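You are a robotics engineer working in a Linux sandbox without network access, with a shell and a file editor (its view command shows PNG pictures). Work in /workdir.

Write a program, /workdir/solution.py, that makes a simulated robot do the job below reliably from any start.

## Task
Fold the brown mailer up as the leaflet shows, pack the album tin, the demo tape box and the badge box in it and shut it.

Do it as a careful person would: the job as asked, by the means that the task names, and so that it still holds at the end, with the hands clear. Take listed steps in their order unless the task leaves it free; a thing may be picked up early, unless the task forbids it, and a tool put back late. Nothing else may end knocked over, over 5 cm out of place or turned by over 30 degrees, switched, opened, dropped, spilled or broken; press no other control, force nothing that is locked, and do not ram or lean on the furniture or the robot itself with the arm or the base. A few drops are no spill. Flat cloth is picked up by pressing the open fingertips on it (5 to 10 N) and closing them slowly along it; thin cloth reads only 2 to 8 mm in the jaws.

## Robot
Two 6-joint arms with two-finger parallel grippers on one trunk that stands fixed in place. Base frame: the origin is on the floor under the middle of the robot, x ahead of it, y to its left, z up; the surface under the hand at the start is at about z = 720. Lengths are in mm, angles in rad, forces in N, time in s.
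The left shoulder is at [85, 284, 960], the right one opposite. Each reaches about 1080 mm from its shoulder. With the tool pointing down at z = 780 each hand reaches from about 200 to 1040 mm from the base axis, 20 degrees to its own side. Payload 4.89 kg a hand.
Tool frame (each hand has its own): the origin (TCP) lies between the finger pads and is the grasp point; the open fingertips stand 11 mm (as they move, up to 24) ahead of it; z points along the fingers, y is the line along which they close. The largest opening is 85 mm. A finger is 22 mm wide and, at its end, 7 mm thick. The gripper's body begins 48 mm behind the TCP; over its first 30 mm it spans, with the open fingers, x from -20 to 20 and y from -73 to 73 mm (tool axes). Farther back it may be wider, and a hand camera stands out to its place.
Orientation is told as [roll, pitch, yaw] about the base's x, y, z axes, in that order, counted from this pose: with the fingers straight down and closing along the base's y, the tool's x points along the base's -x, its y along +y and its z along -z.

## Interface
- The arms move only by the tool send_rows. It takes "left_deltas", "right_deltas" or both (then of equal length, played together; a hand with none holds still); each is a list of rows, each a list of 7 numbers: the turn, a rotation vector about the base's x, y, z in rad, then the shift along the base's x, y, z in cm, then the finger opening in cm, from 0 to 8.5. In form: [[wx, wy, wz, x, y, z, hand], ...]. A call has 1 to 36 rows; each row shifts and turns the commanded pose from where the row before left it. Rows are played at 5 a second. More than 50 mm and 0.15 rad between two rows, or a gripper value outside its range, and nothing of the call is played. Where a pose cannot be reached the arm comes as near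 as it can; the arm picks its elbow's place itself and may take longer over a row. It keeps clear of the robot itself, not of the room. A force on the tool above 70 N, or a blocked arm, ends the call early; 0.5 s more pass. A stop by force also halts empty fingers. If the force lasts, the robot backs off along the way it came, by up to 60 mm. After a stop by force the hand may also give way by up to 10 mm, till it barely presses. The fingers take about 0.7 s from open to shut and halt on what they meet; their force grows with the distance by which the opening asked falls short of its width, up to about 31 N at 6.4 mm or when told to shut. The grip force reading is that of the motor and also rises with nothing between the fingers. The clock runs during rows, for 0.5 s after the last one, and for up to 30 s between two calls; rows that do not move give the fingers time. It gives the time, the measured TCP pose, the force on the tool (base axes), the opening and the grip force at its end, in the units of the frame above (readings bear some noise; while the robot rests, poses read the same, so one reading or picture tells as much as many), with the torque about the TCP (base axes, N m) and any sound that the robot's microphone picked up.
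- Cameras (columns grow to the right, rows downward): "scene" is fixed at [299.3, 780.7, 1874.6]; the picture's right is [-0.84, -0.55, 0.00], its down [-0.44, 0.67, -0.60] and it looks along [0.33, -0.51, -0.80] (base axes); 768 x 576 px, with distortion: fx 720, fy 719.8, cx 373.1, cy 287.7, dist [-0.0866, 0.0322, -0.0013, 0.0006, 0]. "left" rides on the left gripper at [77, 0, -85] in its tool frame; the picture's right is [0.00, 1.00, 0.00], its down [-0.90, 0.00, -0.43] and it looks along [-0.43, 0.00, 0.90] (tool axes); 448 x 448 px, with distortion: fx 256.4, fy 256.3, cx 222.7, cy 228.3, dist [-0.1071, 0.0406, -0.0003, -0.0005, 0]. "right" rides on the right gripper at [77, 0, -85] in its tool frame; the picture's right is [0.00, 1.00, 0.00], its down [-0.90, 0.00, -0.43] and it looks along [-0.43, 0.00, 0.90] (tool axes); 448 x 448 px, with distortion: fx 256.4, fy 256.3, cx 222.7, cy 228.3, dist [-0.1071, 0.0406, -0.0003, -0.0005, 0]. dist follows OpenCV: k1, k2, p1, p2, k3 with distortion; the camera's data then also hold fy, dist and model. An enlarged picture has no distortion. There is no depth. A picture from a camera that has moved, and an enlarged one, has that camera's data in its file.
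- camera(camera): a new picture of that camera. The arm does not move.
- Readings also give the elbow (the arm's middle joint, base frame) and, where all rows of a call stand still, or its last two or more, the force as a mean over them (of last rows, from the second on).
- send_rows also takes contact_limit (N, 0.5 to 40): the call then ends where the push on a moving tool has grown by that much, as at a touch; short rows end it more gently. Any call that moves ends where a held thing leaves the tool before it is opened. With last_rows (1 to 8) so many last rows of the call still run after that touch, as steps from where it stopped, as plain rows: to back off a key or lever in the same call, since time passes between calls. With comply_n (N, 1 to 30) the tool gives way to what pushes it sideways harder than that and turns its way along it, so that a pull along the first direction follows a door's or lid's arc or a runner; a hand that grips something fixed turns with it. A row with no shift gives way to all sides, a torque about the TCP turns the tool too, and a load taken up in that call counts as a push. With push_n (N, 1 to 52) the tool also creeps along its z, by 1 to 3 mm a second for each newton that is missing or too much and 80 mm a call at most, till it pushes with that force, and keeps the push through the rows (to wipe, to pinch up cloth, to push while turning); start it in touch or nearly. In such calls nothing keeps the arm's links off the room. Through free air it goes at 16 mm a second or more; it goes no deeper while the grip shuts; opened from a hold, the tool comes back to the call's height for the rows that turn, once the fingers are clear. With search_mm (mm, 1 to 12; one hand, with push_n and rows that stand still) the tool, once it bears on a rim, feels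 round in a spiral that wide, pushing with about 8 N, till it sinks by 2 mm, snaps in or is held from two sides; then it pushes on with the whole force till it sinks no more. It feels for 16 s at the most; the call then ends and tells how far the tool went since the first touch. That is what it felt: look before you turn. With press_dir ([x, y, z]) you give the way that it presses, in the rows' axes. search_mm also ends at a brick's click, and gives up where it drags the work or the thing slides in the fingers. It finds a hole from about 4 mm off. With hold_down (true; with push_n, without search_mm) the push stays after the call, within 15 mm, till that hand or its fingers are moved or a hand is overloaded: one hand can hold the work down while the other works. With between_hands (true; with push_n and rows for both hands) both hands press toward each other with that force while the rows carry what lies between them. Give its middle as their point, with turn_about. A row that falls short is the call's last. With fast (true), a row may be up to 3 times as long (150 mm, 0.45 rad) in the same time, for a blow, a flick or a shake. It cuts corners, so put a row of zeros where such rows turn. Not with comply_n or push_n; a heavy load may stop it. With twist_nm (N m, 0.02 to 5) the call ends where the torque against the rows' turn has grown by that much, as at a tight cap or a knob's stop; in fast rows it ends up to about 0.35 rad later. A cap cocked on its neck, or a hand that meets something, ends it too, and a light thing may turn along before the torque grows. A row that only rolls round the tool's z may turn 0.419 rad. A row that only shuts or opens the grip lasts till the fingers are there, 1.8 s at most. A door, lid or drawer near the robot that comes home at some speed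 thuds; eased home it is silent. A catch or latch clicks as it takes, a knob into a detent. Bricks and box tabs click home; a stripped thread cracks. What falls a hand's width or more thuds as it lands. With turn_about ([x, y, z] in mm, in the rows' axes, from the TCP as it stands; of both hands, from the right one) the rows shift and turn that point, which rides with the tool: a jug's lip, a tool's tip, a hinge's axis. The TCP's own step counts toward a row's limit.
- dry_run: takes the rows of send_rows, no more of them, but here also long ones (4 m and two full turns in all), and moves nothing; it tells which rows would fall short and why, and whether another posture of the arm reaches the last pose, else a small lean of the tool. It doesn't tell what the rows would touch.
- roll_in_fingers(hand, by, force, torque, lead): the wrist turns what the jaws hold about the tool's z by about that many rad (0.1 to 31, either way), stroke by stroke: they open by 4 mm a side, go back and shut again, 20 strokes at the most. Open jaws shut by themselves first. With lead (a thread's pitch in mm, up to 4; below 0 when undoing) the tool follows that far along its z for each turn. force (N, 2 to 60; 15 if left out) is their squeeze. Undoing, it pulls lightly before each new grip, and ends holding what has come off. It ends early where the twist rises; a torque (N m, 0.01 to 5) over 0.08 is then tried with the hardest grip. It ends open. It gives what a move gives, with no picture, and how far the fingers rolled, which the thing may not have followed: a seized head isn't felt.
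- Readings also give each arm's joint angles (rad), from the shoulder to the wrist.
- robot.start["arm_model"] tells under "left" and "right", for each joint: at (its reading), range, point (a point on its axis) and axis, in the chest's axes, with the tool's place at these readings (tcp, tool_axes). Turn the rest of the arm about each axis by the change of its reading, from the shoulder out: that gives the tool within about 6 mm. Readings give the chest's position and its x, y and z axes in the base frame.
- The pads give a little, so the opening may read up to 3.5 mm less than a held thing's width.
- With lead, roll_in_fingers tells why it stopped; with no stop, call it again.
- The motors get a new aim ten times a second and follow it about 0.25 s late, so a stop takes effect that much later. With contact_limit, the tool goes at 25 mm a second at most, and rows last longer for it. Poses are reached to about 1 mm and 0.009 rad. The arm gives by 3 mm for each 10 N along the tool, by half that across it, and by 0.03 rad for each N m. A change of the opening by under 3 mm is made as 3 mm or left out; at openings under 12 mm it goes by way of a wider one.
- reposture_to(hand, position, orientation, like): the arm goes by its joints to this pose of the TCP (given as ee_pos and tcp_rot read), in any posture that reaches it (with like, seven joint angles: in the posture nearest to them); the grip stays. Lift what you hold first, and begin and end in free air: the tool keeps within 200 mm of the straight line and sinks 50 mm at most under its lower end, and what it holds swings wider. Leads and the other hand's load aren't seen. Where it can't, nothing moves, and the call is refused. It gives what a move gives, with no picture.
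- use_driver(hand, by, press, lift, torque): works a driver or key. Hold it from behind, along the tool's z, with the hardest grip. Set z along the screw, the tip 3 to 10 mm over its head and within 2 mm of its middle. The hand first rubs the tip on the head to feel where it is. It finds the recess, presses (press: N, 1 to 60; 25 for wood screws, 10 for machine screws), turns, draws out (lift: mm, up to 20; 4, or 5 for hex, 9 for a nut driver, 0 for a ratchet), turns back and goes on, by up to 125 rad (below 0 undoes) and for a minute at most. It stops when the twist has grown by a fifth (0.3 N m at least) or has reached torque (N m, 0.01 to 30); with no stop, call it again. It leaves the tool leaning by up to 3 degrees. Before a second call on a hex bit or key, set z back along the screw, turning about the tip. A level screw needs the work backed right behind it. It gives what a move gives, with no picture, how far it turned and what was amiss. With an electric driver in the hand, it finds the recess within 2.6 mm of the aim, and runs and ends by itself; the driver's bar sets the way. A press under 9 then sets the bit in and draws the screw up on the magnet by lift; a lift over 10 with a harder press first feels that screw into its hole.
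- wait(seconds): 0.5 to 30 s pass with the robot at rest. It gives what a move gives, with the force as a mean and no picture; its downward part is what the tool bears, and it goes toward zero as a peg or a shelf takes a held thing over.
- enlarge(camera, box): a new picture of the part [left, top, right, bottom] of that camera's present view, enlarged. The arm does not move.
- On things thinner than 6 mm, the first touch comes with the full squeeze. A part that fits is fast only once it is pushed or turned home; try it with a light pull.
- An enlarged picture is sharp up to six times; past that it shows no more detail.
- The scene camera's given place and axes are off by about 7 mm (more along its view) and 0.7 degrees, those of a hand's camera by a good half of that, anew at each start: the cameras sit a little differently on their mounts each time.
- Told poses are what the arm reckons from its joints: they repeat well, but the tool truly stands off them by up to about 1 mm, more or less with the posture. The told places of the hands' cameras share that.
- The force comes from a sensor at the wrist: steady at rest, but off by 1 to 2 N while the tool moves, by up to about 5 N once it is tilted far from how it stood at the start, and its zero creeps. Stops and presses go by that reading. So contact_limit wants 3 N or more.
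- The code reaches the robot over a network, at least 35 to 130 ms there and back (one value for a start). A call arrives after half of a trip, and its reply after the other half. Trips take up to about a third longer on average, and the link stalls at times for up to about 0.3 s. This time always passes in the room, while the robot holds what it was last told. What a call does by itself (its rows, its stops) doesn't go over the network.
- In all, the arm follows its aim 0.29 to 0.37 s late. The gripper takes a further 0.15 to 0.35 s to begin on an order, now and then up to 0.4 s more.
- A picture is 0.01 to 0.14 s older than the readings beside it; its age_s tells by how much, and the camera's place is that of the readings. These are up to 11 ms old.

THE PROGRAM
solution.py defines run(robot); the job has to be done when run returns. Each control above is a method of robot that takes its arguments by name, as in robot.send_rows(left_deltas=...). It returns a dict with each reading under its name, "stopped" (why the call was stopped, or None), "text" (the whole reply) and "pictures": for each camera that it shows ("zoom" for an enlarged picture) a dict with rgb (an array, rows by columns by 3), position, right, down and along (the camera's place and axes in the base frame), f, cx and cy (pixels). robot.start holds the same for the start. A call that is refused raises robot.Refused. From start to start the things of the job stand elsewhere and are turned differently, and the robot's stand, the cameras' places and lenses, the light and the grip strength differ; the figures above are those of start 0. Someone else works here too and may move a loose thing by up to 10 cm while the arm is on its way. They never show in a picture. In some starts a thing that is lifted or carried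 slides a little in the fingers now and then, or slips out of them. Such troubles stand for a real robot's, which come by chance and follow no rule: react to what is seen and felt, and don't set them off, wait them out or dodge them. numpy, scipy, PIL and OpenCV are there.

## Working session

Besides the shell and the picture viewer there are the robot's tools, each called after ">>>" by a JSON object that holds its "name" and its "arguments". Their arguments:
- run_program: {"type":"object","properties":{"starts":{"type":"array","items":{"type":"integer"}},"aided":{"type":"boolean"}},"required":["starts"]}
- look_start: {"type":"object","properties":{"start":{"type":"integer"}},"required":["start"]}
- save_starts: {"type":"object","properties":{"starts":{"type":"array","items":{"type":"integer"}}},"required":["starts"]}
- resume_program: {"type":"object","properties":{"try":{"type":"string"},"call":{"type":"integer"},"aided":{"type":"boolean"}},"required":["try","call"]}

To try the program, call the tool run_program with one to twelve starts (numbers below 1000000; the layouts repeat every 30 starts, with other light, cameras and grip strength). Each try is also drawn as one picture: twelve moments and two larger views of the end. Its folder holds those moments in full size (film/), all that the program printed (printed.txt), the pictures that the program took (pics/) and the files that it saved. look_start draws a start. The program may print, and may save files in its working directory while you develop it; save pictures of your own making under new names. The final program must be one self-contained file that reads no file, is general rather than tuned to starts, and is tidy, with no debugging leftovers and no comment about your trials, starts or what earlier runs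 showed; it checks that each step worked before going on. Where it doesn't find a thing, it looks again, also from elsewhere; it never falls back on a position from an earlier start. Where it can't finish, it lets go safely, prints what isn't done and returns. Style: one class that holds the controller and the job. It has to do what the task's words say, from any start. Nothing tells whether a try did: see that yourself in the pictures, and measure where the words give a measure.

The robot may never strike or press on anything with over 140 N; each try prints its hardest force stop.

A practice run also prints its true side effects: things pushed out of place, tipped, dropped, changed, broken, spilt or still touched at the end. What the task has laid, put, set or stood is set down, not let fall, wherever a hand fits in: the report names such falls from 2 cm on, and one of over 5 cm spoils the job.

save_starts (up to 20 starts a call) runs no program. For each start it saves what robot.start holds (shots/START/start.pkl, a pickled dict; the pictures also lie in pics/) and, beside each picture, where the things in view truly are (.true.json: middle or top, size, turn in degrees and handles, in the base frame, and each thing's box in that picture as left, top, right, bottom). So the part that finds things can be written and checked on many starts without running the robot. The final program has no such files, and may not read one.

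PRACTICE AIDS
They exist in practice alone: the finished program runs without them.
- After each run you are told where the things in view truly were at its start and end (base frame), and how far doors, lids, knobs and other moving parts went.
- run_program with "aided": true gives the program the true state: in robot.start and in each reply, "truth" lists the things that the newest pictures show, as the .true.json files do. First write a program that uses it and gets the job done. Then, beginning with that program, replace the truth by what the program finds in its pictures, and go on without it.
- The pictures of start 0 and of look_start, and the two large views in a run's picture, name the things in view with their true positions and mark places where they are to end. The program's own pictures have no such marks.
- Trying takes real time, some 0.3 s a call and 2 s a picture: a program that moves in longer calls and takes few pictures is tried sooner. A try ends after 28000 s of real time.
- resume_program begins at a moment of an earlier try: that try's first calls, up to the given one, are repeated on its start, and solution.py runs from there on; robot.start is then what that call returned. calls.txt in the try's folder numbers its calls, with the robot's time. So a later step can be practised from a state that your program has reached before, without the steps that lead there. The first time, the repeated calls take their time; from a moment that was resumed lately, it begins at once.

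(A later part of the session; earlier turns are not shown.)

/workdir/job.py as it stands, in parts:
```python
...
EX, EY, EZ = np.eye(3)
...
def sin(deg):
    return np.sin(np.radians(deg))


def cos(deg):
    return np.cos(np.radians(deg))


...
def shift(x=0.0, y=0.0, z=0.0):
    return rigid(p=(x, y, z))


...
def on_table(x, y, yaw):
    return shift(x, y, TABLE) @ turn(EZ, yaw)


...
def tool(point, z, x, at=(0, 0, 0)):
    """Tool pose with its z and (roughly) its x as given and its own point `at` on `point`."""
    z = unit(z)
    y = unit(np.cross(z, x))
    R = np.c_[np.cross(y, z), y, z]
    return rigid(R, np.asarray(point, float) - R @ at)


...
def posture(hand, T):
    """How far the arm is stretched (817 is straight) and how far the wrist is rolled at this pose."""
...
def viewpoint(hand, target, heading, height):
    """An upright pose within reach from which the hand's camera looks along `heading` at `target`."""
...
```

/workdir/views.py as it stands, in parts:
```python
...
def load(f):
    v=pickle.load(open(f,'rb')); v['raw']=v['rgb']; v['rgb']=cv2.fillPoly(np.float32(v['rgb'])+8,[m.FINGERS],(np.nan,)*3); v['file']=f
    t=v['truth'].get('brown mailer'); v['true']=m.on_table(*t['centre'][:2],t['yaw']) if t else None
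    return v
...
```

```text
truly, parts that move: brown mailer left wall top turns from 90 (shut) to 0 (open) degrees: 0 at the start, 0 to 99.6 on the way, 88.7 at the end; brown mailer left outer wall turns from 90 (shut) to 0 (open) degrees: 0 at the start, 0 to 90.3 on the way, 89.6 at the end; brown mailer left inner wall turns from 90 (shut) to 0 (open) degrees: 0 at the start, 0 to 108.8 on the way, 90.7 at the end; brown mailer left front ear turns from 90 (shut) to 0 (open) degrees: -0 at the start, -78.9 to 170.2 on the way, 89.5 at the end; brown mailer left back ear turns from 90 (shut) to 0 (open) degrees: 0 at the start, -1.3 to 172 on the way, 89.6 at the end; brown mailer front wall turns from 90 (shut) to 0 (open) degrees: 0 at the start, -0.1 to 161.8 on the way, 89.3 at the end; brown mailer back wall turns from 90 (shut) to 0 (open) degrees: -0 at the start, -0 to 136.3 on the way, 90.9 at the end; brown mailer left lid wing turns from 90 (shut) to 0 (open) degrees: 0 at the start, -0.2 to 172 on the way, 89.9 at the end
The mailer is folded, packed and shut.

start 23: the program ran to its end; ended at 590 s after 255 calls; force stops 0; side effects: none; picture: runs/054_start23/film.png
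truly, at the start (base frame, mm): brown mailer middle [718.0, 204.0, 721.0], turned -84.0 degrees; album tin middle [750.0, -126.0, 728.0], turned -75.0 degrees; brown mailer inside top [722.0, 205.0, 723.0], turned -84.0 degrees; demo tape box middle [618.0, -52.0, 728.0], turned -152.0 degrees; badge box middle [645.0, -213.0, 728.0], turned -10.0 degrees; brown mailer left front ear middle [610.0, 311.0, 721.0], turned to -0.0 degrees (shut 90.0, open 0.0); brown mailer front wall middle [621.0, 194.0, 721.0], turned to 0.0 degrees (shut 90.0, open 0.0); red-dot key middle [678.0, -305.0, 730.0], turned -87.0 degrees; brown mailer left outer wall middle [704.0, 334.0, 721.0], turned to 0.0 degrees (shut 90.0, open 0.0); brown mailer left wall top middle [700.0, 373.0, 721.0], turned to 0.0 degrees (shut 90.0, open 0.0); brown mailer left inner wall middle [696.0, 412.0, 721.0], turned to 0.0 degrees (shut 90.0, open 0.0); black-dot key middle [673.0, -370.0, 730.0], turned -92.0 degrees; brown mailer right front ear middle [635.0, 77.0, 721.0], turned to -0.0 degrees (shut 90.0, open 0.0); brown mailer right inner wall middle [741.0, -4.0, 721.0], turned to 0.0 degrees (shut 90.0, open 0.0); brown mailer right wall top middle [737.0, 36.0, 721.0], turned to 0.0 degrees (shut 90.0, open 0.0); brown mailer left back ear middle [802.0, 332.0, 721.0], turned to 0.0 degrees (shut 90.0, open 0.0)
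truly, at the end (base frame, mm): brown mailer middle [666.0, 249.0, 721.0], turned -91.0 degrees; brown mailer right wall top middle [664.0, 159.0, 795.0], turned to 87.3 degrees (shut 90.0, open 0.0); brown mailer right front ear middle [630.0, 160.0, 757.0], turned to 89.5 degrees (shut 90.0, open 0.0); brown mailer right outer wall middle [664.0, 156.0, 758.0], turned to 89.6 degrees (shut 90.0, open 0.0); brown mailer right lid wing middle [665.0, 168.0, 766.0], turned to 90.8 degrees (shut 90.0, open 0.0); brown mailer right inner wall middle [664.0, 163.0, 759.0], turned to 92.1 degrees (shut 90.0, open 0.0); brown mailer lid middle [667.0, 249.0, 794.0], turned to 89.7 degrees (shut 90.0, open 0.0); brown mailer left wall top middle [668.0, 340.0, 795.0], turned to 88.4 degrees (shut 90.0, open 0.0); brown mailer back wall middle [727.0, 248.0, 758.0], turned to 91.0 degrees (shut 90.0, open 0.0); brown mailer left lid wing middle [669.0, 331.0, 766.0], turned to 90.2 degrees (shut 90.0, open 0.0); brown mailer left inner wall middle [668.0, 336.0, 759.0], turned to 91.1 degrees (shut 90.0, open 0.0); brown mailer tuck flap middle [607.0, 251.0, 760.0], turned to 90.0 degrees (shut 90.0, open 0.0); brown mailer front wall middle [604.0, 251.0, 758.0], turned to 89.3 degrees (shut 90.0, open 0.0); brown mailer left outer wall middle [668.0, 343.0, 758.0], turned to 89.6 degrees (shut 90.0, open 0.0); red-dot key middle [678.0, -305.0, 730.0], turned -87.0 degrees; trackball ball middle [986.0, -100.0, 744.0], turned -22.0 degrees
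truly, parts that move: brown mailer left front ear turns from 90 (shut) to 0 (open) degrees: -0 at the start, -78.8 to 171.6 on the way, 89.5 at the end; brown mailer front wall turns from 90 (shut) to 0 (open) degrees: 0 at the start, 0 to 161.9 on the way, 89.3 at the end; brown mailer left outer wall turns from 90 (shut) to 0 (open) degrees: 0 at the start, 0 to 90.3 on the way, 89.6 at the end; brown mailer left wall top turns from 90 (shut) to 0 (open) degrees: 0 at the start, 0 to 99.5 on the way, 88.4 at the end; brown mailer left inner wall turns from 90 (shut) to 0 (open) degrees: 0 at the start, 0 to 106.4 on the way, 91.1 at the end; brown mailer right front ear turns from 90 (shut) to 0 (open) degrees: -0 at the start, -78.8 to 169.2 on the way, 89.5 at the end; brown mailer right inner wall turns from 90 (shut) to 0 (open) degrees: 0 at the start, 0 to 106.3 on the way, 92.1 at the end; brown mailer right wall top turns from 90 (shut) to 0 (open) degrees: 0 at the start, 0 to 99.3 on the way, 87.3 at the end
The mailer is folded, packed and shut.

start 24: the program ran to its end; ended at 592 s after 255 calls; force stops 0; side effects: none; picture: runs/054_start24/film.png
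truly, at the start (base frame, mm): brown mailer middle [681.0, 195.0, 721.0], turned -63.0 degrees; album tin middle [736.0, -140.0, 728.0], turned -51.0 degrees; brown mailer inside top [685.0, 197.0, 723.0], turned -63.0 degrees; demo tape box middle [629.0, -123.0, 728.0], turned -118.0 degrees; badge box middle [838.0, -236.0, 728.0], turned 174.0 degrees; red-dot key middle [678.0, -305.0, 730.0], turned -87.0 degrees; black-dot key middle [673.0, -370.0, 730.0], turned -92.0 degrees; brown mailer left back ear middle [715.0, 344.0, 721.0], turned to 0.0 degrees (shut 90.0, open 0.0); sharp key middle [643.0, -450.0, 736.0], turned -87.0 degrees; brown mailer left outer wall middle [623.0, 311.0, 721.0], turned to 0.0 degrees (shut 90.0, open 0.0); brown mailer back wall middle [769.0, 239.0, 721.0], turned to -0.0 degrees (shut 90.0, open 0.0); brown mailer left wall top middle [605.0, 347.0, 721.0], turned to 0.0 degrees (shut 90.0, open 0.0); brown mailer left lid wing middle [806.0, 380.0, 721.0], turned to 0.0 degrees (shut 90.0, open 0.0); brown mailer left inner wall middle [588.0, 382.0, 721.0], turned to 0.0 degrees (shut 90.0, open 0.0); sharp key middle [643.0, -500.0, 736.0], turned -92.0 degrees; brown mailer lid middle [855.0, 282.0, 721.0], turned to -0.0 degrees (shut 90.0, open 0.0)
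truly, at the end (base frame, mm): brown mailer right wall top middle [662.0, 162.0, 795.0], turned to 87.7 degrees (shut 90.0, open 0.0); brown mailer right front ear middle [628.0, 164.0, 757.0], turned to 89.5 degrees (shut 90.0, open 0.0); brown mailer right outer wall middle [662.0, 158.0, 758.0], turned to 89.6 degrees (shut 90.0, open 0.0); brown mailer right lid wing middle [664.0, 170.0, 766.0], turned to 90.8 degrees (shut 90.0, open 0.0); brown mailer right inner wall middle [663.0, 165.0, 759.0], turned to 91.7 degrees (shut 90.0, open 0.0); brown mailer lid middle [668.0, 252.0, 793.0], turned to 90.2 degrees (shut 90.0, open 0.0); brown mailer left wall top middle [674.0, 342.0, 795.0], turned to 88.8 degrees (shut 90.0, open 0.0); brown mailer back wall middle [729.0, 248.0, 758.0], turned to 90.9 degrees (shut 90.0, open 0.0); brown mailer left lid wing middle [674.0, 333.0, 766.0], turned to 90.2 degrees (shut 90.0, open 0.0); brown mailer left inner wall middle [673.0, 338.0, 759.0], turned to 90.6 degrees (shut 90.0, open 0.0); brown mailer tuck flap middle [609.0, 255.0, 759.0], turned to 89.5 degrees (shut 90.0, open 0.0); brown mailer front wall middle [606.0, 255.0, 758.0], turned to 89.3 degrees (shut 90.0, open 0.0); brown mailer left outer wall middle [674.0, 345.0, 758.0], turned to 89.6 degrees (shut 90.0, open 0.0); red-dot key middle [678.0, -305.0, 730.0], turned -87.0 degrees; black-dot key middle [673.0, -370.0, 730.0], turned -92.0 degrees; trackball ball middle [967.0, -158.0, 744.0], turned -7.0 degrees
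truly, parts that move: brown mailer left back ear turns from 90 (shut) to 0 (open) degrees: 0 at the start, -1.3 to 172 on the way, 89.6 at the end; brown mailer left outer wall turns from 90 (shut) to 0 (open) degrees: 0 at the start, 0 to 90.3 on the way, 89.6 at the end; brown mailer back wall turns from 90 (shut) to 0 (open) degrees: -0 at the start, -0.1 to 135.5 on the way, 90.9 at the end; brown mailer left wall top turns from 90 (shut) to 0 (open) degrees: 0 at the start, 0 to 99.7 on the way, 88.8 at the end; brown mailer left lid wing turns from 90 (shut) to 0 (open) degrees: 0 at the start, -0.3 to 172 on the way, 90.2 at the end; brown mailer left inner wall turns from 90 (shut) to 0 (open) degrees: 0 at the start, 0 to 103.7 on the way, 90.6 at the end; brown mailer lid turns from 90 (shut) to 0 (open) degrees: -0 at the start, -36.2 to 90.2 on the way, 90.2 at the end; brown mailer left front ear turns from 90 (shut) to 0 (open) degrees: -0 at the start, -78.8 to 170.6 on the way, 89.5 at the end
The mailer is folded, packed and shut.

start 25: the program ran to its end; ended at 597 s after 271 calls; force stops 0; side effects: none; picture: runs/054_start25/film.png
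truly, at the start (base frame, mm): brown mailer middle [652.0, 248.0, 721.0], turned -68.0 degrees; album tin middle [603.0, -115.0, 728.0], turned -19.0 degrees; brown mailer inside top [655.0, 250.0, 723.0], turned -68.0 degrees; demo tape box middle [771.0, -64.0, 728.0], turned 91.0 degrees; badge box middle [895.0, 6.0, 728.0], turned -85.0 degrees; brown mailer left outer wall middle [603.0, 369.0, 721.0], turned to 0.0 degrees (shut 90.0, open 0.0); brown mailer left wall top middle [588.0, 406.0, 721.0], turned to 0.0 degrees (shut 90.0, open 0.0); red-dot key middle [628.0, -255.0, 730.0], turned -87.0 degrees; brown mailer left back ear middle [697.0, 394.0, 721.0], turned to 0.0 degrees (shut 90.0, open 0.0); brown mailer left inner wall middle [573.0, 442.0, 721.0], turned to 0.0 degrees (shut 90.0, open 0.0); black-dot key middle [623.0, -320.0, 730.0], turned -92.0 degrees; brown mailer left front ear middle [518.0, 321.0, 721.0], turned to -0.0 degrees (shut 90.0, open 0.0); brown mailer back wall middle [742.0, 285.0, 721.0], turned to -0.0 degrees (shut 90.0, open 0.0); brown mailer left lid wing middle [791.0, 423.0, 721.0], turned to 0.0 degrees (shut 90.0, open 0.0); sharp key middle [593.0, -400.0, 736.0], turned -87.0 degrees; brown mailer front wall middle [561.0, 211.0, 721.0], turned to 0.0 degrees (shut 90.0, open 0.0)
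truly, at the end (base frame, mm): brown mailer right wall top middle [606.0, 163.0, 795.0], turned to 86.4 degrees (shut 90.0, open 0.0); brown mailer right front ear middle [572.0, 162.0, 757.0], turned to 89.5 degrees (shut 90.0, open 0.0); brown mailer right outer wall middle [606.0, 159.0, 758.0], turned to 89.6 degrees (shut 90.0, open 0.0); brown mailer right lid wing middle [607.0, 171.0, 766.0], turned to 90.3 degrees (shut 90.0, open 0.0); brown mailer right inner wall middle [606.0, 167.0, 759.0], turned to 93.0 degrees (shut 90.0, open 0.0); brown mailer lid middle [605.0, 253.0, 793.0], turned to 90.3 degrees (shut 90.0, open 0.0); brown mailer left wall top middle [604.0, 343.0, 795.0], turned to 90.3 degrees (shut 90.0, open 0.0); brown mailer back wall middle [666.0, 254.0, 758.0], turned to 91.0 degrees (shut 90.0, open 0.0); brown mailer left lid wing middle [604.0, 335.0, 766.0], turned to 89.9 degrees (shut 90.0, open 0.0); brown mailer left inner wall middle [604.0, 339.0, 758.0], turned to 89.1 degrees (shut 90.0, open 0.0); brown mailer tuck flap middle [546.0, 252.0, 759.0], turned to 89.4 degrees (shut 90.0, open 0.0); brown mailer front wall middle [543.0, 252.0, 758.0], turned to 89.3 degrees (shut 90.0, open 0.0); brown mailer left outer wall middle [603.0, 346.0, 758.0], turned to 89.6 degrees (shut 90.0, open 0.0); red-dot key middle [628.0, -255.0, 730.0], turned -87.0 degrees; black-dot key middle [623.0, -320.0, 730.0], turned -92.0 degrees; purple-dot key middle [798.0, -255.0, 730.0], turned -88.0 degrees
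truly, parts that move: brown mailer left outer wall turns from 90 (shut) to 0 (open) degrees: 0 at the start, 0 to 90.3 on the way, 89.6 at the end; brown mailer left wall top turns from 90 (shut) to 0 (open) degrees: 0 at the start, 0 to 99.4 on the way, 90.3 at the end; brown mailer left back ear turns from 90 (shut) to 0 (open) degrees: 0 at the start, -1.8 to 170.4 on the way, 89.6 at the end; brown mailer left inner wall turns from 90 (shut) to 0 (open) degrees: 0 at the start, 0 to 108.5 on the way, 89.1 at the end; brown mailer left front ear turns from 90 (shut) to 0 (open) degrees: -0 at the start, -78.8 to 172 on the way, 89.5 at the end; brown mailer back wall turns from 90 (shut) to 0 (open) degrees: -0 at the start, -0 to 137.1 on the way, 91 at the end; brown mailer left lid wing turns from 90 (shut) to 0 (open) degrees: 0 at the start, -0.5 to 172 on the way, 89.9 at the end; brown mailer front wall turns from 90 (shut) to 0 (open) degrees: 0 at the start, 0 to 161.8 on the way, 89.3 at the end
The mailer is folded, packed and shut.

start 26: the program ran to its end; ended at 661 s after 279 calls; force stops 0; side effects: none; picture: runs/054_start26/film.png
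truly, at the start (base frame, mm): brown mailer middle [708.0, 104.0, 721.0], turned -70.0 degrees; album tin middle [969.0, -63.0, 728.0], turned -139.0 degrees; brown mailer inside top [712.0, 105.0, 723.0], turned -70.0 degrees; demo tape box middle [653.0, -129.0, 728.0], turned -89.0 degrees; badge box middle [864.0, -172.0, 728.0], turned 103.0 degrees; brown mailer left inner wall middle [636.0, 300.0, 721.0], turned to 0.0 degrees (shut 90.0, open 0.0); brown mailer left back ear middle [758.0, 248.0, 721.0], turned to 0.0 degrees (shut 90.0, open 0.0); brown mailer left wall top middle [649.0, 263.0, 721.0], turned to 0.0 degrees (shut 90.0, open 0.0); brown mailer left outer wall middle [663.0, 226.0, 721.0], turned to 0.0 degrees (shut 90.0, open 0.0); brown mailer left lid wing middle [853.0, 274.0, 721.0], turned to 0.0 degrees (shut 90.0, open 0.0); brown mailer left front ear middle [577.0, 181.0, 721.0], turned to -0.0 degrees (shut 90.0, open 0.0); brown mailer back wall middle [800.0, 138.0, 721.0], turned to -0.0 degrees (shut 90.0, open 0.0); red-dot key middle [728.0, -255.0, 730.0], turned -87.0 degrees; brown mailer lid middle [890.0, 171.0, 721.0], turned to -0.0 degrees (shut 90.0, open 0.0); black-dot key middle [723.0, -320.0, 730.0], turned -92.0 degrees; sharp key middle [693.0, -400.0, 736.0], turned -87.0 degrees
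truly, at the end (base frame, mm): brown mailer middle [699.0, 216.0, 721.0], turned -91.0 degrees; brown mailer right wall top middle [697.0, 126.0, 795.0], turned to 87.4 degrees (shut 90.0, open 0.0); brown mailer right front ear middle [663.0, 127.0, 757.0], turned to 89.6 degrees (shut 90.0, open 0.0); brown mailer right outer wall middle [697.0, 123.0, 758.0], turned to 89.6 degrees (shut 90.0, open 0.0); brown mailer right lid wing middle [698.0, 135.0, 766.0], turned to 90.7 degrees (shut 90.0, open 0.0); brown mailer right inner wall middle [697.0, 130.0, 759.0], turned to 92.0 degrees (shut 90.0, open 0.0); brown mailer lid middle [699.0, 216.0, 793.0], turned to 90.1 degrees (shut 90.0, open 0.0); brown mailer left wall top middle [701.0, 306.0, 795.0], turned to 88.1 degrees (shut 90.0, open 0.0); brown mailer back wall middle [760.0, 215.0, 758.0], turned to 90.9 degrees (shut 90.0, open 0.0); brown mailer left lid wing middle [701.0, 298.0, 766.0], turned to 90.6 degrees (shut 90.0, open 0.0); brown mailer tuck flap middle [640.0, 218.0, 759.0], turned to 89.6 degrees (shut 90.0, open 0.0); brown mailer left inner wall middle [701.0, 303.0, 759.0], turned to 91.3 degrees (shut 90.0, open 0.0); brown mailer front wall middle [637.0, 218.0, 758.0], turned to 89.4 degrees (shut 90.0, open 0.0); brown mailer left outer wall middle [701.0, 310.0, 758.0], turned to 89.6 degrees (shut 90.0, open 0.0); red-dot key middle [728.0, -255.0, 730.0], turned -87.0 degrees; black-dot key middle [723.0, -320.0, 730.0], turned -92.0 degrees
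truly, parts that move: brown mailer left inner wall turns from 90 (shut) to 0 (open) degrees: 0 at the start, 0 to 100.4 on the way, 91.3 at the end; brown mailer left back ear turns from 90 (shut) to 0 (open) degrees: 0 at the start, -1.4 to 172 on the way, 89.6 at the end; brown mailer left wall top turns from 90 (shut) to 0 (open) degrees: 0 at the start, 0 to 99.4 on the way, 88.1 at the end; brown mailer left outer wall turns from 90 (shut) to 0 (open) degrees: 0 at the start, 0 to 90.3 on the way, 89.6 at the end; brown mailer left lid wing turns from 90 (shut) to 0 (open) degrees: 0 at the start, -0.3 to 172 on the way, 90.6 at the end; brown mailer left front ear turns from 90 (shut) to 0 (open) degrees: -0 at the start, -78.8 to 171.1 on the way, 89.6 at the end; brown mailer back wall turns from 90 (shut) to 0 (open) degrees: -0 at the start, -0.1 to 136.2 on the way, 90.9 at the end; brown mailer lid turns from 90 (shut) to 0 (open) degrees: -0 at the start, -36.6 to 90.1 on the way, 90.1 at the end
The mailer is folded, packed and shut.

start 27: the program ran to its end; ended at 633 s after 275 calls; force stops 0; side effects: none; picture: runs/054_start27/film.png
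truly, at the start (base frame, mm): brown mailer middle [735.0, 269.0, 721.0], turned -108.0 degrees; album tin middle [764.0, -136.0, 728.0], turned -76.0 degrees; brown mailer inside top [739.0, 268.0, 723.0], turned -108.0 degrees; demo tape box middle [882.0, -167.0, 728.0], turned -85.0 degrees; badge box middle [937.0, -62.0, 728.0], turned 126.0 degrees; red-dot key middle [728.0, -255.0, 730.0], turned -87.0 degrees; black-dot key middle [723.0, -320.0, 730.0], turned -92.0 degrees; brown mailer left front ear middle [680.0, 411.0, 721.0], turned to -0.0 degrees (shut 90.0, open 0.0); brown mailer front wall middle [642.0, 300.0, 721.0], turned to 0.0 degrees (shut 90.0, open 0.0); brown mailer right inner wall middle [669.0, 70.0, 721.0], turned to 0.0 degrees (shut 90.0, open 0.0); sharp key middle [693.0, -400.0, 736.0], turned -87.0 degrees; brown mailer left outer wall middle [776.0, 392.0, 721.0], turned to 0.0 degrees (shut 90.0, open 0.0); brown mailer left wall top middle [788.0, 430.0, 721.0], turned to 0.0 degrees (shut 90.0, open 0.0); brown mailer right wall top middle [682.0, 108.0, 721.0], turned to 0.0 degrees (shut 90.0, open 0.0); brown mailer right front ear middle [606.0, 188.0, 721.0], turned to -0.0 degrees (shut 90.0, open 0.0); brown mailer left inner wall middle [801.0, 468.0, 721.0], turned to 0.0 degrees (shut 90.0, open 0.0)
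truly, at the end (base frame, mm): brown mailer middle [701.0, 216.0, 721.0], turned -91.0 degrees; brown mailer right wall top middle [700.0, 126.0, 795.0], turned to 85.8 degrees (shut 90.0, open 0.0); brown mailer right front ear middle [666.0, 127.0, 757.0], turned to 89.6 degrees (shut 90.0, open 0.0); brown mailer right outer wall middle [700.0, 123.0, 758.0], turned to 89.6 degrees (shut 90.0, open 0.0); brown mailer right lid wing middle [701.0, 134.0, 766.0], turned to 90.7 degrees (shut 90.0, open 0.0); brown mailer right inner wall middle [700.0, 130.0, 759.0], turned to 93.6 degrees (shut 90.0, open 0.0); brown mailer lid middle [702.0, 216.0, 794.0], turned to 89.6 degrees (shut 90.0, open 0.0); brown mailer left wall top middle [703.0, 306.0, 795.0], turned to 87.5 degrees (shut 90.0, open 0.0); brown mailer back wall middle [762.0, 215.0, 758.0], turned to 91.0 degrees (shut 90.0, open 0.0); brown mailer left lid wing middle [703.0, 298.0, 766.0], turned to 89.9 degrees (shut 90.0, open 0.0); brown mailer tuck flap middle [642.0, 217.0, 760.0], turned to 90.1 degrees (shut 90.0, open 0.0); brown mailer left inner wall middle [703.0, 303.0, 759.0], turned to 91.9 degrees (shut 90.0, open 0.0); brown mailer front wall middle [639.0, 217.0, 758.0], turned to 89.3 degrees (shut 90.0, open 0.0); brown mailer left outer wall middle [703.0, 310.0, 758.0], turned to 89.6 degrees (shut 90.0, open 0.0); red-dot key middle [728.0, -255.0, 730.0], turned -87.0 degrees; black-dot key middle [723.0, -320.0, 730.0], turned -92.0 degrees
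truly, parts that move: brown mailer left front ear turns from 90 (shut) to 0 (open) degrees: -0 at the start, -78.8 to 169.8 on the way, 89.5 at the end; brown mailer front wall turns from 90 (shut) to 0 (open) degrees: 0 at the start, 0 to 161.8 on the way, 89.3 at the end; brown mailer right inner wall turns from 90 (shut) to 0 (open) degrees: 0 at the start, 0 to 109.7 on the way, 93.6 at the end; brown mailer left outer wall turns from 90 (shut) to 0 (open) degrees: 0 at the start, 0 to 90.3 on the way, 89.6 at the end; brown mailer left wall top turns from 90 (shut) to 0 (open) degrees: 0 at the start, 0 to 99.7 on the way, 87.5 at the end; brown mailer right wall top turns from 90 (shut) to 0 (open) degrees: 0 at the start, 0 to 99.1 on the way, 85.8 at the end; brown mailer right front ear turns from 90 (shut) to 0 (open) degrees: -0 at the start, -78.8 to 171.6 on the way, 89.6 at the end; brown mailer left inner wall turns from 90 (shut) to 0 (open) degrees: 0 at the start, 0 to 109.9 on the way, 91.9 at the end
The mailer is folded, packed and shut.

start 28: the program ran to its end; ended at 624 s after 269 calls; force stops 0; side effects: none; picture: runs/054_start28/film.png
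truly, at the start (base frame, mm): brown mailer middle [705.0, 216.0, 721.0], turned -66.0 degrees; album tin middle [651.0, -156.0, 728.0], turned 127.0 degrees; brown mailer inside top [709.0, 218.0, 723.0], turned -66.0 degrees; demo tape box middle [806.0, -196.0, 728.0], turned -145.0 degrees; badge box middle [932.0, -72.0, 728.0], turned -3.0 degrees; red-dot key middle [678.0, -305.0, 730.0], turned -87.0 degrees; black-dot key middle [673.0, -370.0, 730.0], turned -92.0 degrees; sharp key middle [643.0, -450.0, 736.0], turned -87.0 degrees; purple-dot key middle [848.0, -305.0, 730.0], turned -88.0 degrees; yellow-dot key middle [848.0, -370.0, 730.0], turned -93.0 degrees; sharp key middle [643.0, -500.0, 736.0], turned -92.0 degrees; brown mailer front wall middle [616.0, 176.0, 721.0], turned to 0.0 degrees (shut 90.0, open 0.0); brown mailer left front ear middle [569.0, 284.0, 721.0], turned to -0.0 degrees (shut 90.0, open 0.0); sharp key middle [643.0, -550.0, 736.0], turned -89.0 degrees; brown mailer left outer wall middle [652.0, 335.0, 721.0], turned to 0.0 degrees (shut 90.0, open 0.0); brown mailer left wall top middle [636.0, 371.0, 721.0], turned to 0.0 degrees (shut 90.0, open 0.0)
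truly, at the end (base frame, mm): brown mailer middle [656.0, 251.0, 721.0], turned -90.0 degrees; brown mailer right wall top middle [656.0, 161.0, 795.0], turned to 86.5 degrees (shut 90.0, open 0.0); brown mailer right front ear middle [621.0, 161.0, 757.0], turned to 89.6 degrees (shut 90.0, open 0.0); brown mailer right outer wall middle [656.0, 158.0, 758.0], turned to 89.6 degrees (shut 90.0, open 0.0); brown mailer right lid wing middle [656.0, 169.0, 766.0], turned to 90.8 degrees (shut 90.0, open 0.0); brown mailer right inner wall middle [656.0, 165.0, 759.0], turned to 92.9 degrees (shut 90.0, open 0.0); brown mailer lid middle [656.0, 251.0, 794.0], turned to 89.8 degrees (shut 90.0, open 0.0); brown mailer left wall top middle [657.0, 341.0, 795.0], turned to 88.6 degrees (shut 90.0, open 0.0); brown mailer back wall middle [717.0, 251.0, 758.0], turned to 91.0 degrees (shut 90.0, open 0.0); brown mailer left lid wing middle [657.0, 333.0, 766.0], turned to 90.6 degrees (shut 90.0, open 0.0); brown mailer tuck flap middle [597.0, 251.0, 760.0], turned to 89.9 degrees (shut 90.0, open 0.0); brown mailer left inner wall middle [657.0, 337.0, 759.0], turned to 90.8 degrees (shut 90.0, open 0.0); brown mailer front wall middle [594.0, 251.0, 758.0], turned to 89.3 degrees (shut 90.0, open 0.0); brown mailer left outer wall middle [657.0, 345.0, 758.0], turned to 89.6 degrees (shut 90.0, open 0.0); purple-dot key middle [848.0, -305.0, 730.0], turned -88.0 degrees
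truly, parts that move: brown mailer front wall turns from 90 (shut) to 0 (open) degrees: 0 at the start, 0 to 161.8 on the way, 89.3 at the end; brown mailer left front ear turns from 90 (shut) to 0 (open) degrees: -0 at the start, -78.8 to 172 on the way, 89.5 at the end; brown mailer left outer wall turns from 90 (shut) to 0 (open) degrees: 0 at the start, 0 to 90.3 on the way, 89.6 at the end; brown mailer left wall top turns from 90 (shut) to 0 (open) degrees: 0 at the start, 0 to 99.4 on the way, 88.6 at the end; brown mailer right front ear turns from 90 (shut) to 0 (open) degrees: -0 at the start, -78.8 to 170.5 on the way, 89.6 at the end; brown mailer left inner wall turns from 90 (shut) to 0 (open) degrees: 0 at the start, 0 to 108.4 on the way, 90.8 at the end; brown mailer back wall turns from 90 (shut) to 0 (open) degrees: -0 at the start, -0 to 137.4 on the way, 91 at the end; brown mailer right outer wall turns from 90 (shut) to 0 (open) degrees: 0 at the start, -0.7 to 90.3 on the way, 89.6 at the end
The mailer is folded, packed and shut.

start 29: the program ran to its end; ended at 669 s after 280 calls; force stops 0; side effects: none; picture: runs/054_start29/film.png
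truly, at the start (base frame, mm): brown mailer middle [712.0, 302.0, 721.0], turned -132.0 degrees; album tin middle [766.0, -126.0, 728.0], turned 164.0 degrees; brown mailer inside top [715.0, 300.0, 723.0], turned -132.0 degrees; demo tape box middle [984.0, -24.0, 728.0], turned 166.0 degrees; badge box middle [674.0, -15.0, 728.0], turned 15.0 degrees; red-dot key middle [678.0, -205.0, 730.0], turned -87.0 degrees; black-dot key middle [673.0, -270.0, 730.0], turned -92.0 degrees; brown mailer front wall middle [639.0, 368.0, 721.0], turned to 0.0 degrees (shut 90.0, open 0.0); sharp key middle [643.0, -350.0, 736.0], turned -87.0 degrees; brown mailer left front ear middle [719.0, 454.0, 721.0], turned to -0.0 degrees (shut 90.0, open 0.0); brown mailer left outer wall middle [799.0, 399.0, 721.0], turned to 0.0 degrees (shut 90.0, open 0.0); brown mailer right front ear middle [561.0, 280.0, 721.0], turned to -0.0 degrees (shut 90.0, open 0.0); brown mailer right inner wall middle [571.0, 147.0, 721.0], turned to 0.0 degrees (shut 90.0, open 0.0); brown mailer right outer wall middle [625.0, 206.0, 721.0], turned to 0.0 degrees (shut 90.0, open 0.0); brown mailer back wall middle [785.0, 236.0, 721.0], turned to -0.0 degrees (shut 90.0, open 0.0); brown mailer left wall top middle [826.0, 428.0, 721.0], turned to 0.0 degrees (shut 90.0, open 0.0)
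truly, at the end (base frame, mm): brown mailer right wall top middle [652.0, 166.0, 795.0], turned to 87.0 degrees (shut 90.0, open 0.0); brown mailer right front ear middle [618.0, 167.0, 757.0], turned to 89.5 degrees (shut 90.0, open 0.0); brown mailer right outer wall middle [652.0, 162.0, 758.0], turned to 89.6 degrees (shut 90.0, open 0.0); brown mailer right lid wing middle [654.0, 174.0, 766.0], turned to 91.1 degrees (shut 90.0, open 0.0); brown mailer right inner wall middle [652.0, 169.0, 759.0], turned to 92.4 degrees (shut 90.0, open 0.0); brown mailer lid middle [655.0, 256.0, 793.0], turned to 90.5 degrees (shut 90.0, open 0.0); brown mailer left wall top middle [657.0, 346.0, 795.0], turned to 87.7 degrees (shut 90.0, open 0.0); brown mailer back wall middle [716.0, 254.0, 758.0], turned to 91.0 degrees (shut 90.0, open 0.0); brown mailer left lid wing middle [658.0, 337.0, 766.0], turned to 90.7 degrees (shut 90.0, open 0.0); brown mailer left inner wall middle [657.0, 342.0, 759.0], turned to 91.7 degrees (shut 90.0, open 0.0); brown mailer tuck flap middle [596.0, 257.0, 758.0], turned to 89.2 degrees (shut 90.0, open 0.0); brown mailer left outer wall middle [657.0, 349.0, 758.0], turned to 89.6 degrees (shut 90.0, open 0.0); brown mailer front wall middle [593.0, 257.0, 758.0], turned to 89.3 degrees (shut 90.0, open 0.0); red-dot key middle [678.0, -205.0, 730.0], turned -87.0 degrees; black-dot key middle [673.0, -270.0, 730.0], turned -92.0 degrees; purple-dot key middle [848.0, -205.0, 730.0], turned -88.0 degrees
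truly, parts that move: brown mailer front wall turns from 90 (shut) to 0 (open) degrees: 0 at the start, 0 to 161.9 on the way, 89.3 at the end; brown mailer left front ear turns from 90 (shut) to 0 (open) degrees: -0 at the start, -78.8 to 169.9 on the way, 89.5 at the end; brown mailer left outer wall turns from 90 (shut) to 0 (open) degrees: 0 at the start, 0 to 90.3 on the way, 89.6 at the end; brown mailer right front ear turns from 90 (shut) to 0 (open) degrees: -0 at the start, -78.8 to 170.8 on the way, 89.5 at the end; brown mailer right inner wall turns from 90 (shut) to 0 (open) degrees: 0 at the start, 0 to 107.7 on the way, 92.4 at the end; brown mailer right outer wall turns from 90 (shut) to 0 (open) degrees: 0 at the start, -1.1 to 90.3 on the way, 89.6 at the end; brown mailer back wall turns from 90 (shut) to 0 (open) degrees: -0 at the start, -0 to 136.7 on the way, 91 at the end; brown mailer left wall top turns from 90 (shut) to 0 (open) degrees: 0 at the start, 0 to 99.5 on the way, 87.7 at the end
The mailer is folded, packed and shut.
```

```bash
cd /workdir; tail -22 runs/054_start21/calls.txt | cut -c1-330; ls runs/054_start21/pics | tail -12
```

```text
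163 365.8 s send_rows
164 370.0 s send_rows
165 371.3 s send_rows
166 371.4 s camera
167 372.5 s send_rows
168 373.8 s send_rows
169 374.8 s send_rows
170 375.7 s send_rows
171 376.6 s send_rows
172 377.6 s send_rows
173 378.5 s send_rows
174 379.5 s send_rows
175 380.4 s send_rows
176 381.9 s send_rows
177 382.9 s send_rows
178 383.8 s send_rows
179 384.9 s send_rows
180 385.8 s send_rows
181 386.8 s send_rows
182 387.7 s send_rows
183 388.6 s send_rows
184 389.6 s send_rows
166_right.json
166_right.png
173_left.json
173_left.png
177_right.json
177_right.png
187_left.json
187_left.png
190_right.json
190_right.png
200_right.json
200_right.png
```

View /workdir/runs/054_start21/film.png

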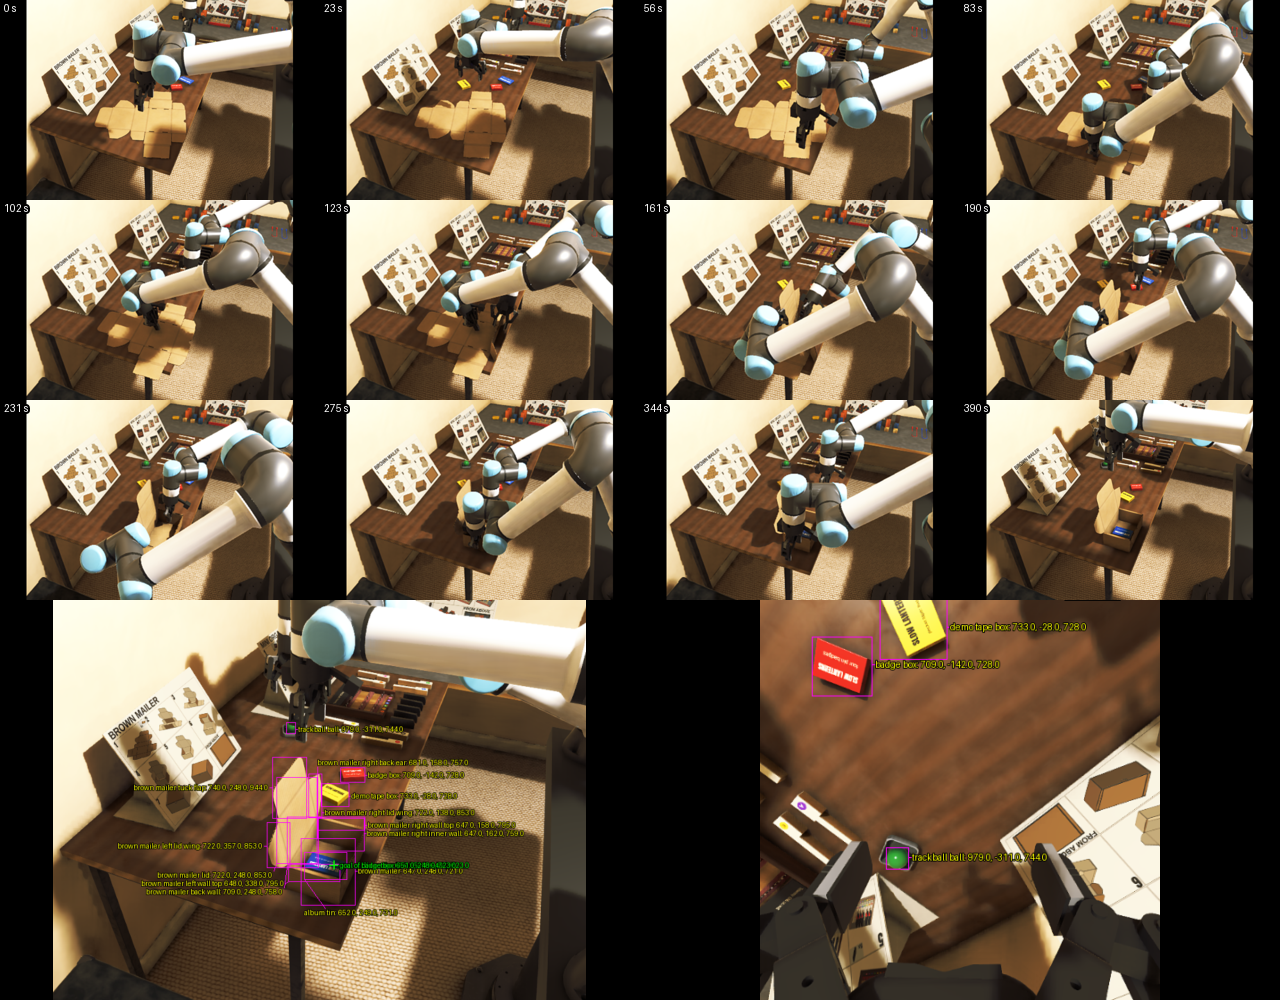

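```bash
cd /workdir && sed -n 140,168p runs/054_start21/calls.txt | tr '\n' ';'; echo; python3 - <<'E'
import json,glob,cv2,numpy as np
fs=sorted(glob.glob('runs/054_start21/pics/*.png'))[-8:]
ims=[]
for f in fs:
    j=json.load(open(f[:-3]+'json')); print(f[-14:], np.round(j['position']), np.round(j['along'],2), np.round(j['right'],2))
    ims.append(cv2.imread(f))
cv2.imwrite('tmp/m.png',np.vstack([np.hstack(ims[:4]),np.hstack(ims[4:])]))
E
```

```text
140 318.1 s send_rows;141 321.7 s send_rows;142 321.8 s camera;143 326.1 s send_rows;144 329.3 s send_rows;145 329.4 s camera;146 330.8 s send_rows;147 334.5 s send_rows;148 335.4 s send_rows;149 337.9 s send_rows;150 339.2 s send_rows;151 340.9 s send_rows;152 344.5 s send_rows;153 348.0 s send_rows;154 348.1 s camera;155 352.9 s send_rows;156 354.2 s send_rows;157 354.3 s camera;158 356.0 s send_rows;159 357.7 s send_rows;160 359.9 s send_rows;161 361.6 s send_rows;162 364.3 s send_rows;163 365.8 s send_rows;164 370.0 s send_rows;165 371.3 s send_rows;166 371.4 s camera;167 372.5 s send_rows;168 373.8 s send_rows;
s/045_left.png [ 577.  255. 1119.] [ 0.43  0.   -0.9 ] [-0.  1. -0.]
/052_right.png [527.  17. 974.] [ 0.43  0.01 -0.9 ] [-0.02  1.    0.  ]
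/166_right.png [ 605. -207.  897.] [ 0.41 -0.15 -0.9 ] [0.34 0.94 0.  ]
s/173_left.png [ 617.  248. 1094.] [ 0.44 -0.   -0.9 ] [-0.  1. -0.]
/177_right.png [576. 252. 930.] [ 0.43 -0.02 -0.9 ] [ 0.03  1.   -0.01]
s/187_left.png [ 618.  250. 1094.] [ 0.43 -0.01 -0.9 ] [0.03 1.   0.  ]
/190_right.png [848. -49. 896.] [ 0.33 -0.28 -0.9 ] [0.66 0.75 0.  ]
/200_right.png [846. -46. 896.] [ 0.33 -0.28 -0.9 ] [ 0.65  0.76 -0.  ]
```

View /workdir/tmp/m.png

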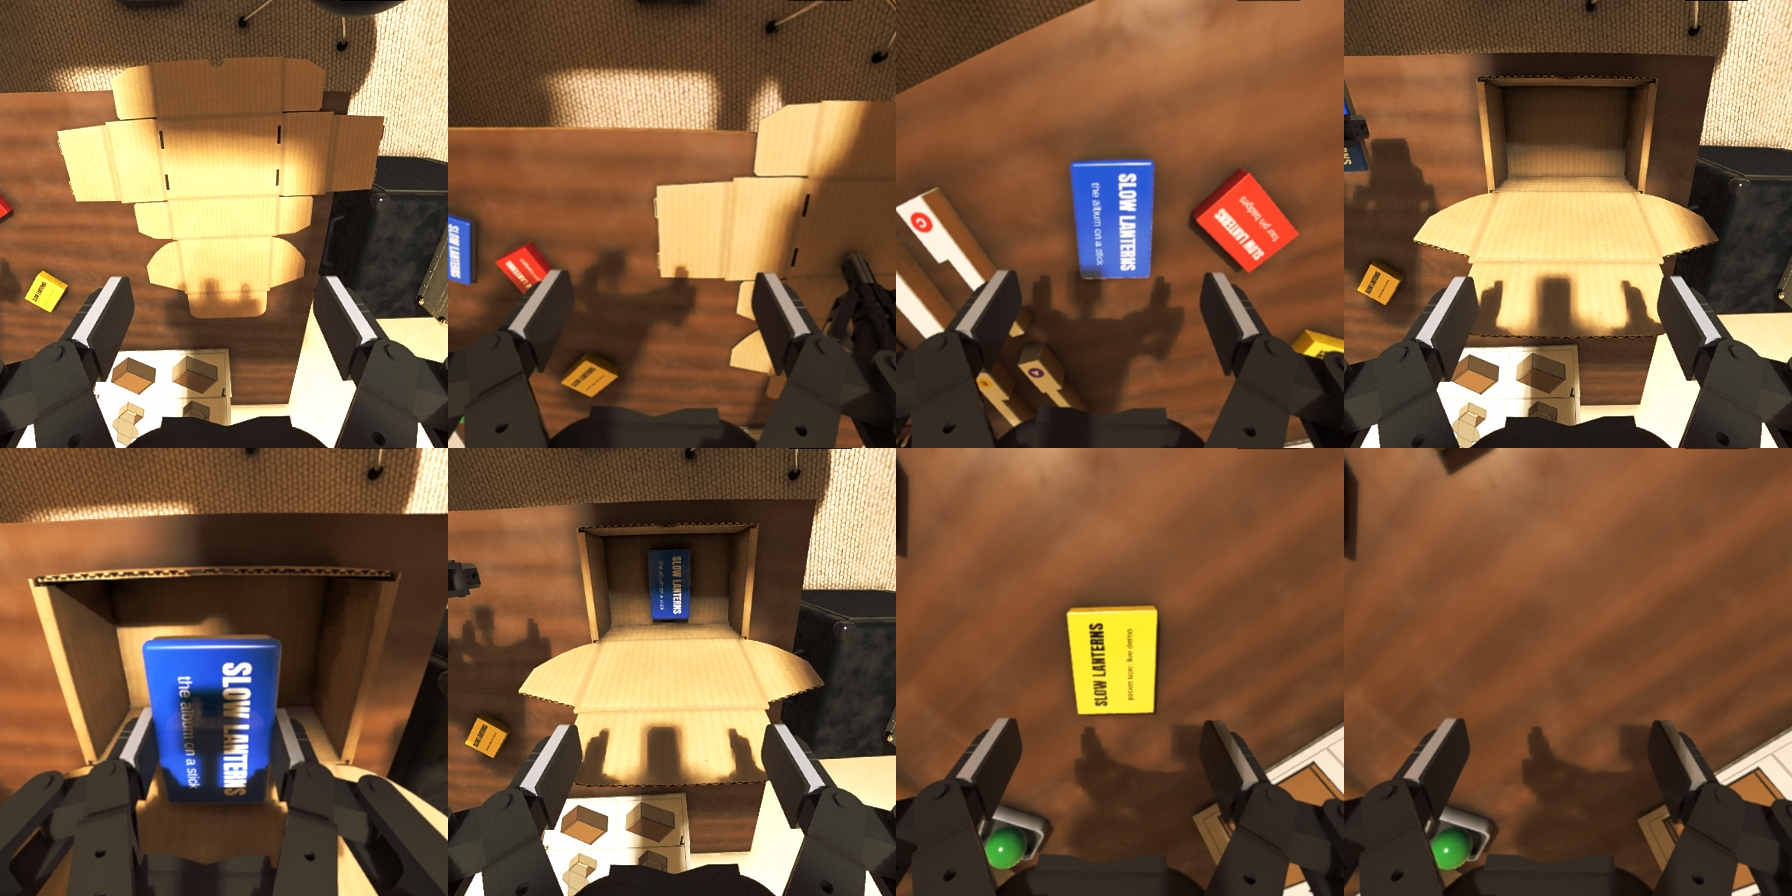

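```bash
cd /workdir && cat mock.py; python3 - <<'E'
from job import *
item=on_table(902,-95,141)
for yaw in (141,-39):
  T=tool((904,-96,720+91),-EZ,(cos(yaw),sin(yaw),0))
  print(yaw,[np.round(posture('right',shift(z=h)@T)) for h in (0,50,100,150,200,300)])
V=viewpoint('right',(902,-95),0,400); print(V.round(2),posture('right',V))
E
```

```text
"""offline check of solution.py: IK, joint limits, arm gap, table clearance"""
import sys,pickle,json,glob,numpy as np,importlib.util
import geo
from scipy.spatial.transform import Rotation as Rot
JOB=[]; ANG={}
BOX=dict(F=89,B=88,lid=-11,lfe=90,rfe=90,lbe=90,rbe=90,Lo=90,Ro=90,Lt=83,Rt=83,Li=96,Ri=96)
STAGE={'packing':BOX,'flap rest':dict(tk=55,lid=-14),'lowered':dict(lid=90,tk=90)}
class Mock:
    class Refused(Exception): pass
    def __init__(s,n):
        s.start=pickle.load(open(f'shots/{n}/start.pkl','rb')); t=json.load(open(f'shots/{n}/pics/000_scene.true.json'))
        s.start['truth']=list({k['name']:k for f in glob.glob(f'shots/{n}/pics/*.true.json') for k in (lambda t:t if isinstance(t,list) else t['things'])(json.load(open(f)))}.values())
        s.r={k:v for k,v in s.start.items() if k!='truth'}; s.t=0; s.n=0
        s.T={h:geo.H(Rot.from_euler('xyz',s.r[h+'_tcp_rot']).as_matrix()@geo.R0,s.r[h+'_ee_pos']) for h in('left','right')}
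        s.q={h:np.array(s.r[h+'_joint angles'])[[0,1,3,4,5,6]] for h in s.T}; s.w={h:85 for h in s.T}; s.stat={}; s.hit={}
    def send_rows(s,left_deltas=None,right_deltas=None,**kw):
        D={h:d for h,d in(('left',left_deltas),('right',right_deltas)) if d}; s.n+=1
        st=s.stat
        def lo(k,v): st[k]=min(st.get(k,1e9),v)
        for i in range(len(next(iter(D.values())))):
            for h,d in D.items():
                r=np.array(d[i]); assert np.linalg.norm(r[:3])<=.15 and np.linalg.norm(r[3:6])<=5 and -1e-9<=r[6]<=8.5+1e-9,r
                T=s.T[h]; T[:3,:3]=Rot.from_rotvec(r[:3]).as_matrix()@T[:3,:3]; T[:3,3]+=r[3:6]*10; s.w[h]=r[6]*10
                q,e=geo.ik(h,T[:3,3],T[:3,:3],s.q[h]); H=h[0].upper()
                lo(H+'err',-e); lo(H+'dq',-np.abs(q-s.q[h]).max()*100); s.q[h]=q
                lo(H+'j7',np.degrees(3.05-abs(q[5]))); lo(H+'sing',np.degrees(np.arcsin(abs(np.sin(q[4]))))); lo(H+'elb',np.degrees(abs(q[2])))
                C=np.vstack([geo.corners(T@a,b) for a,b in geo.grip(s.w[h]).values()]); C=C[C[:,0]>520]
                if len(C): lo(H+'z',C[:,2].min()-720)
                if ANG and JOB and np.linalg.norm(T[:3,3]-JOB[0].box[:3,3])<420:
                    Tb=np.linalg.inv(JOB[0].box)@T
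                    for k,v in geo.clear(Tb[:3,3],Tb[:3,:3],s.w[h],ANG,lim=5).items():
                        if k!='table': d_=s.hit.setdefault(H+':'+k,{}); d_[v[1].strip('+-')]=min(v[0],d_.get(v[1].strip('+-'),9))
                lo(H+'armz',min([p[2]-r_ for a,b,r_ in geo.caps(h,q) for p in np.linspace(a,b,8) if p[0]+r_>505]+[1e9])-720)
            lo('arm',geo.armgap(s.q['left'],s.q['right']))
            if np.linalg.norm(s.T['left'][:3,3]-s.T['right'][:3,3])<350:
                lo('grip',geo.gripgap(*[(s.T[h][:3,3],s.T[h][:3,:3],s.w[h]) for h in s.T]))
            s.t+=.2
        s.t+=.6; return dict(s.reply(),stopped='touch' if kw.get('contact_limit')==5 else None,heard='click')
    def reply(s):
        for h,T in s.T.items():
            s.r[h+'_ee_pos']=list(T[:3,3]); s.r[h+'_tcp_rot']=list(Rot.from_matrix(T[:3,:3]@geo.R0).as_euler('xyz')); s.r[h+'_width']=s.w[h] or 3
        s.r['left_wrist_force']=[0,0,20]; s.r.update(t=s.t,stopped=None,text=''); return dict(s.r)
    def wait(s,**k): return s.reply()
    def camera(s,**k): return s.reply()
    def enlarge(s,**k): return s.reply()
LIM=dict(err=-2,dq=-45,j7=10,sing=15,elb=15,z=-13,armz=20,arm=20,grip=15)
sp=importlib.util.spec_from_file_location('sol','solution.py'); m=importlib.util.module_from_spec(sp); sp.loader.exec_module(m)
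R=Mock(int(sys.argv[1]) if len(sys.argv)>1 else 0)
def log(j,tag=''):
    o=' '.join(f'{k}={v:.0f}' for k,v in R.stat.items() if v<LIM[k.lstrip('LR')])+' '+' '.join(k+'('+','.join(f'{a}{b:.0f}' for a,b in v.items())+')' for k,v in R.hit.items()); R.stat={}; R.hit={}
    if o.strip() or 'a' in sys.argv[2]: print(f'{tag[:12]:12s} t{R.t:.0f}',o)
    JOB[:]=[j]
    if 'c' in sys.argv[2]:
        ANG.update(STAGE.get(tag,{}))
        if tag.split()[0] in('forward','bent'): w=eval(tag.split(' ',1)[1]); ANG.update(lid=w[0]-89,tk=w[1])
        if tag=='wing': ANG['lw' if 'rw' in ANG else 'rw']=90
if m.STATE:
    st=pickle.loads(bytes.fromhex(m.STATE))
    for h in R.T:
        T0=R.T[h].copy()
        for k in np.linspace(0,1,20): P=m.between(T0,st['pose'][h],k); R.q[h],e=geo.ik(h,P[:3,3],P[:3,:3],R.q[h])
        R.T[h]=st['pose'][h].copy()
    R.reply()
m.Dev.log=log; m.Dev.shot=lambda *a,**k:None
D=m.Dev; EDGE=float(sys.argv[3]) if len(sys.argv)>3 else [k for k in R.start['truth'] if k['name']=='red-dot key'][0]['centre'][0]-136
def locate(j,*a,**k):
    if not hasattr(j,'found'): j.found=1; j.box=j.truebox()@m.turn(m.EZ,float(sys.argv[4]) if len(sys.argv)>4 else 0)
    log(j,'locate'); return True
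m.shows=lambda v,mo,p,*a:mo is m.SHUT_LID or mo is m.FRONT_RIM
D.locate=locate; D.look=lambda j,h:j; D.match=lambda j,v,mo,p,**k:p; D.holds=lambda *a:True
def things(j,v):
    for n in m.ITEMS:
        if n not in getattr(j,'gone',()): j.items.setdefault(n,m.on_table(*j.truth[n]['centre'][:2],j.truth[n]['yaw']))
D.note_things=things; m.spot=lambda j,n,h=None:j.items[n] if h is None else None; m.inside=lambda *a:True
fe=D.feel_edge
def feel(j): fe(j); j.edge=EDGE
D.feel_edge=feel
cg=D.choose_grasp
def choose(j,n,f):
    g=cg(j,n,f); T=j.items[n]@g[0]
    if 'v' in sys.argv[2]: print('   grasp',n,m.within(j.box,T[:3,3]).round(),'w',g[1],'tilt',round(np.degrees(np.arccos(min(1,-T[2,2])))),np.round(m.posture('right',T)))
    return g
D.choose_grasp=choose
pa=D.pack_all
if 's' in sys.argv[2]: D.fold_walls=lambda j:j.need(0,'enough')
D.pack_all=lambda j:(log(j,'packing'),pa(j))
m.run(R); print('box',JOB[0].box[:2,3].round(),'t',round(R.t))
141 [array([799.,  51.]), array([807.,  51.]), array([817.,  51.]), array([830.,  51.]), array([846.,  51.]), array([886.,  51.])]
-39 [array([ 799., -129.]), array([ 807., -129.]), array([ 817., -129.]), array([ 830., -129.]), array([ 846., -129.]), array([ 886., -129.])]
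[[-1.0000e+00  0.0000e+00  0.0000e+00  8.3132e+02]
 [ 0.0000e+00  1.0000e+00  0.0000e+00 -1.0626e+02]
 [ 0.0000e+00  0.0000e+00 -1.0000e+00  1.0324e+03]
 [ 0.0000e+00  0.0000e+00  0.0000e+00  1.0000e+00]] (np.float64(787.3283424743549), np.float64(12.873815206056067))
```

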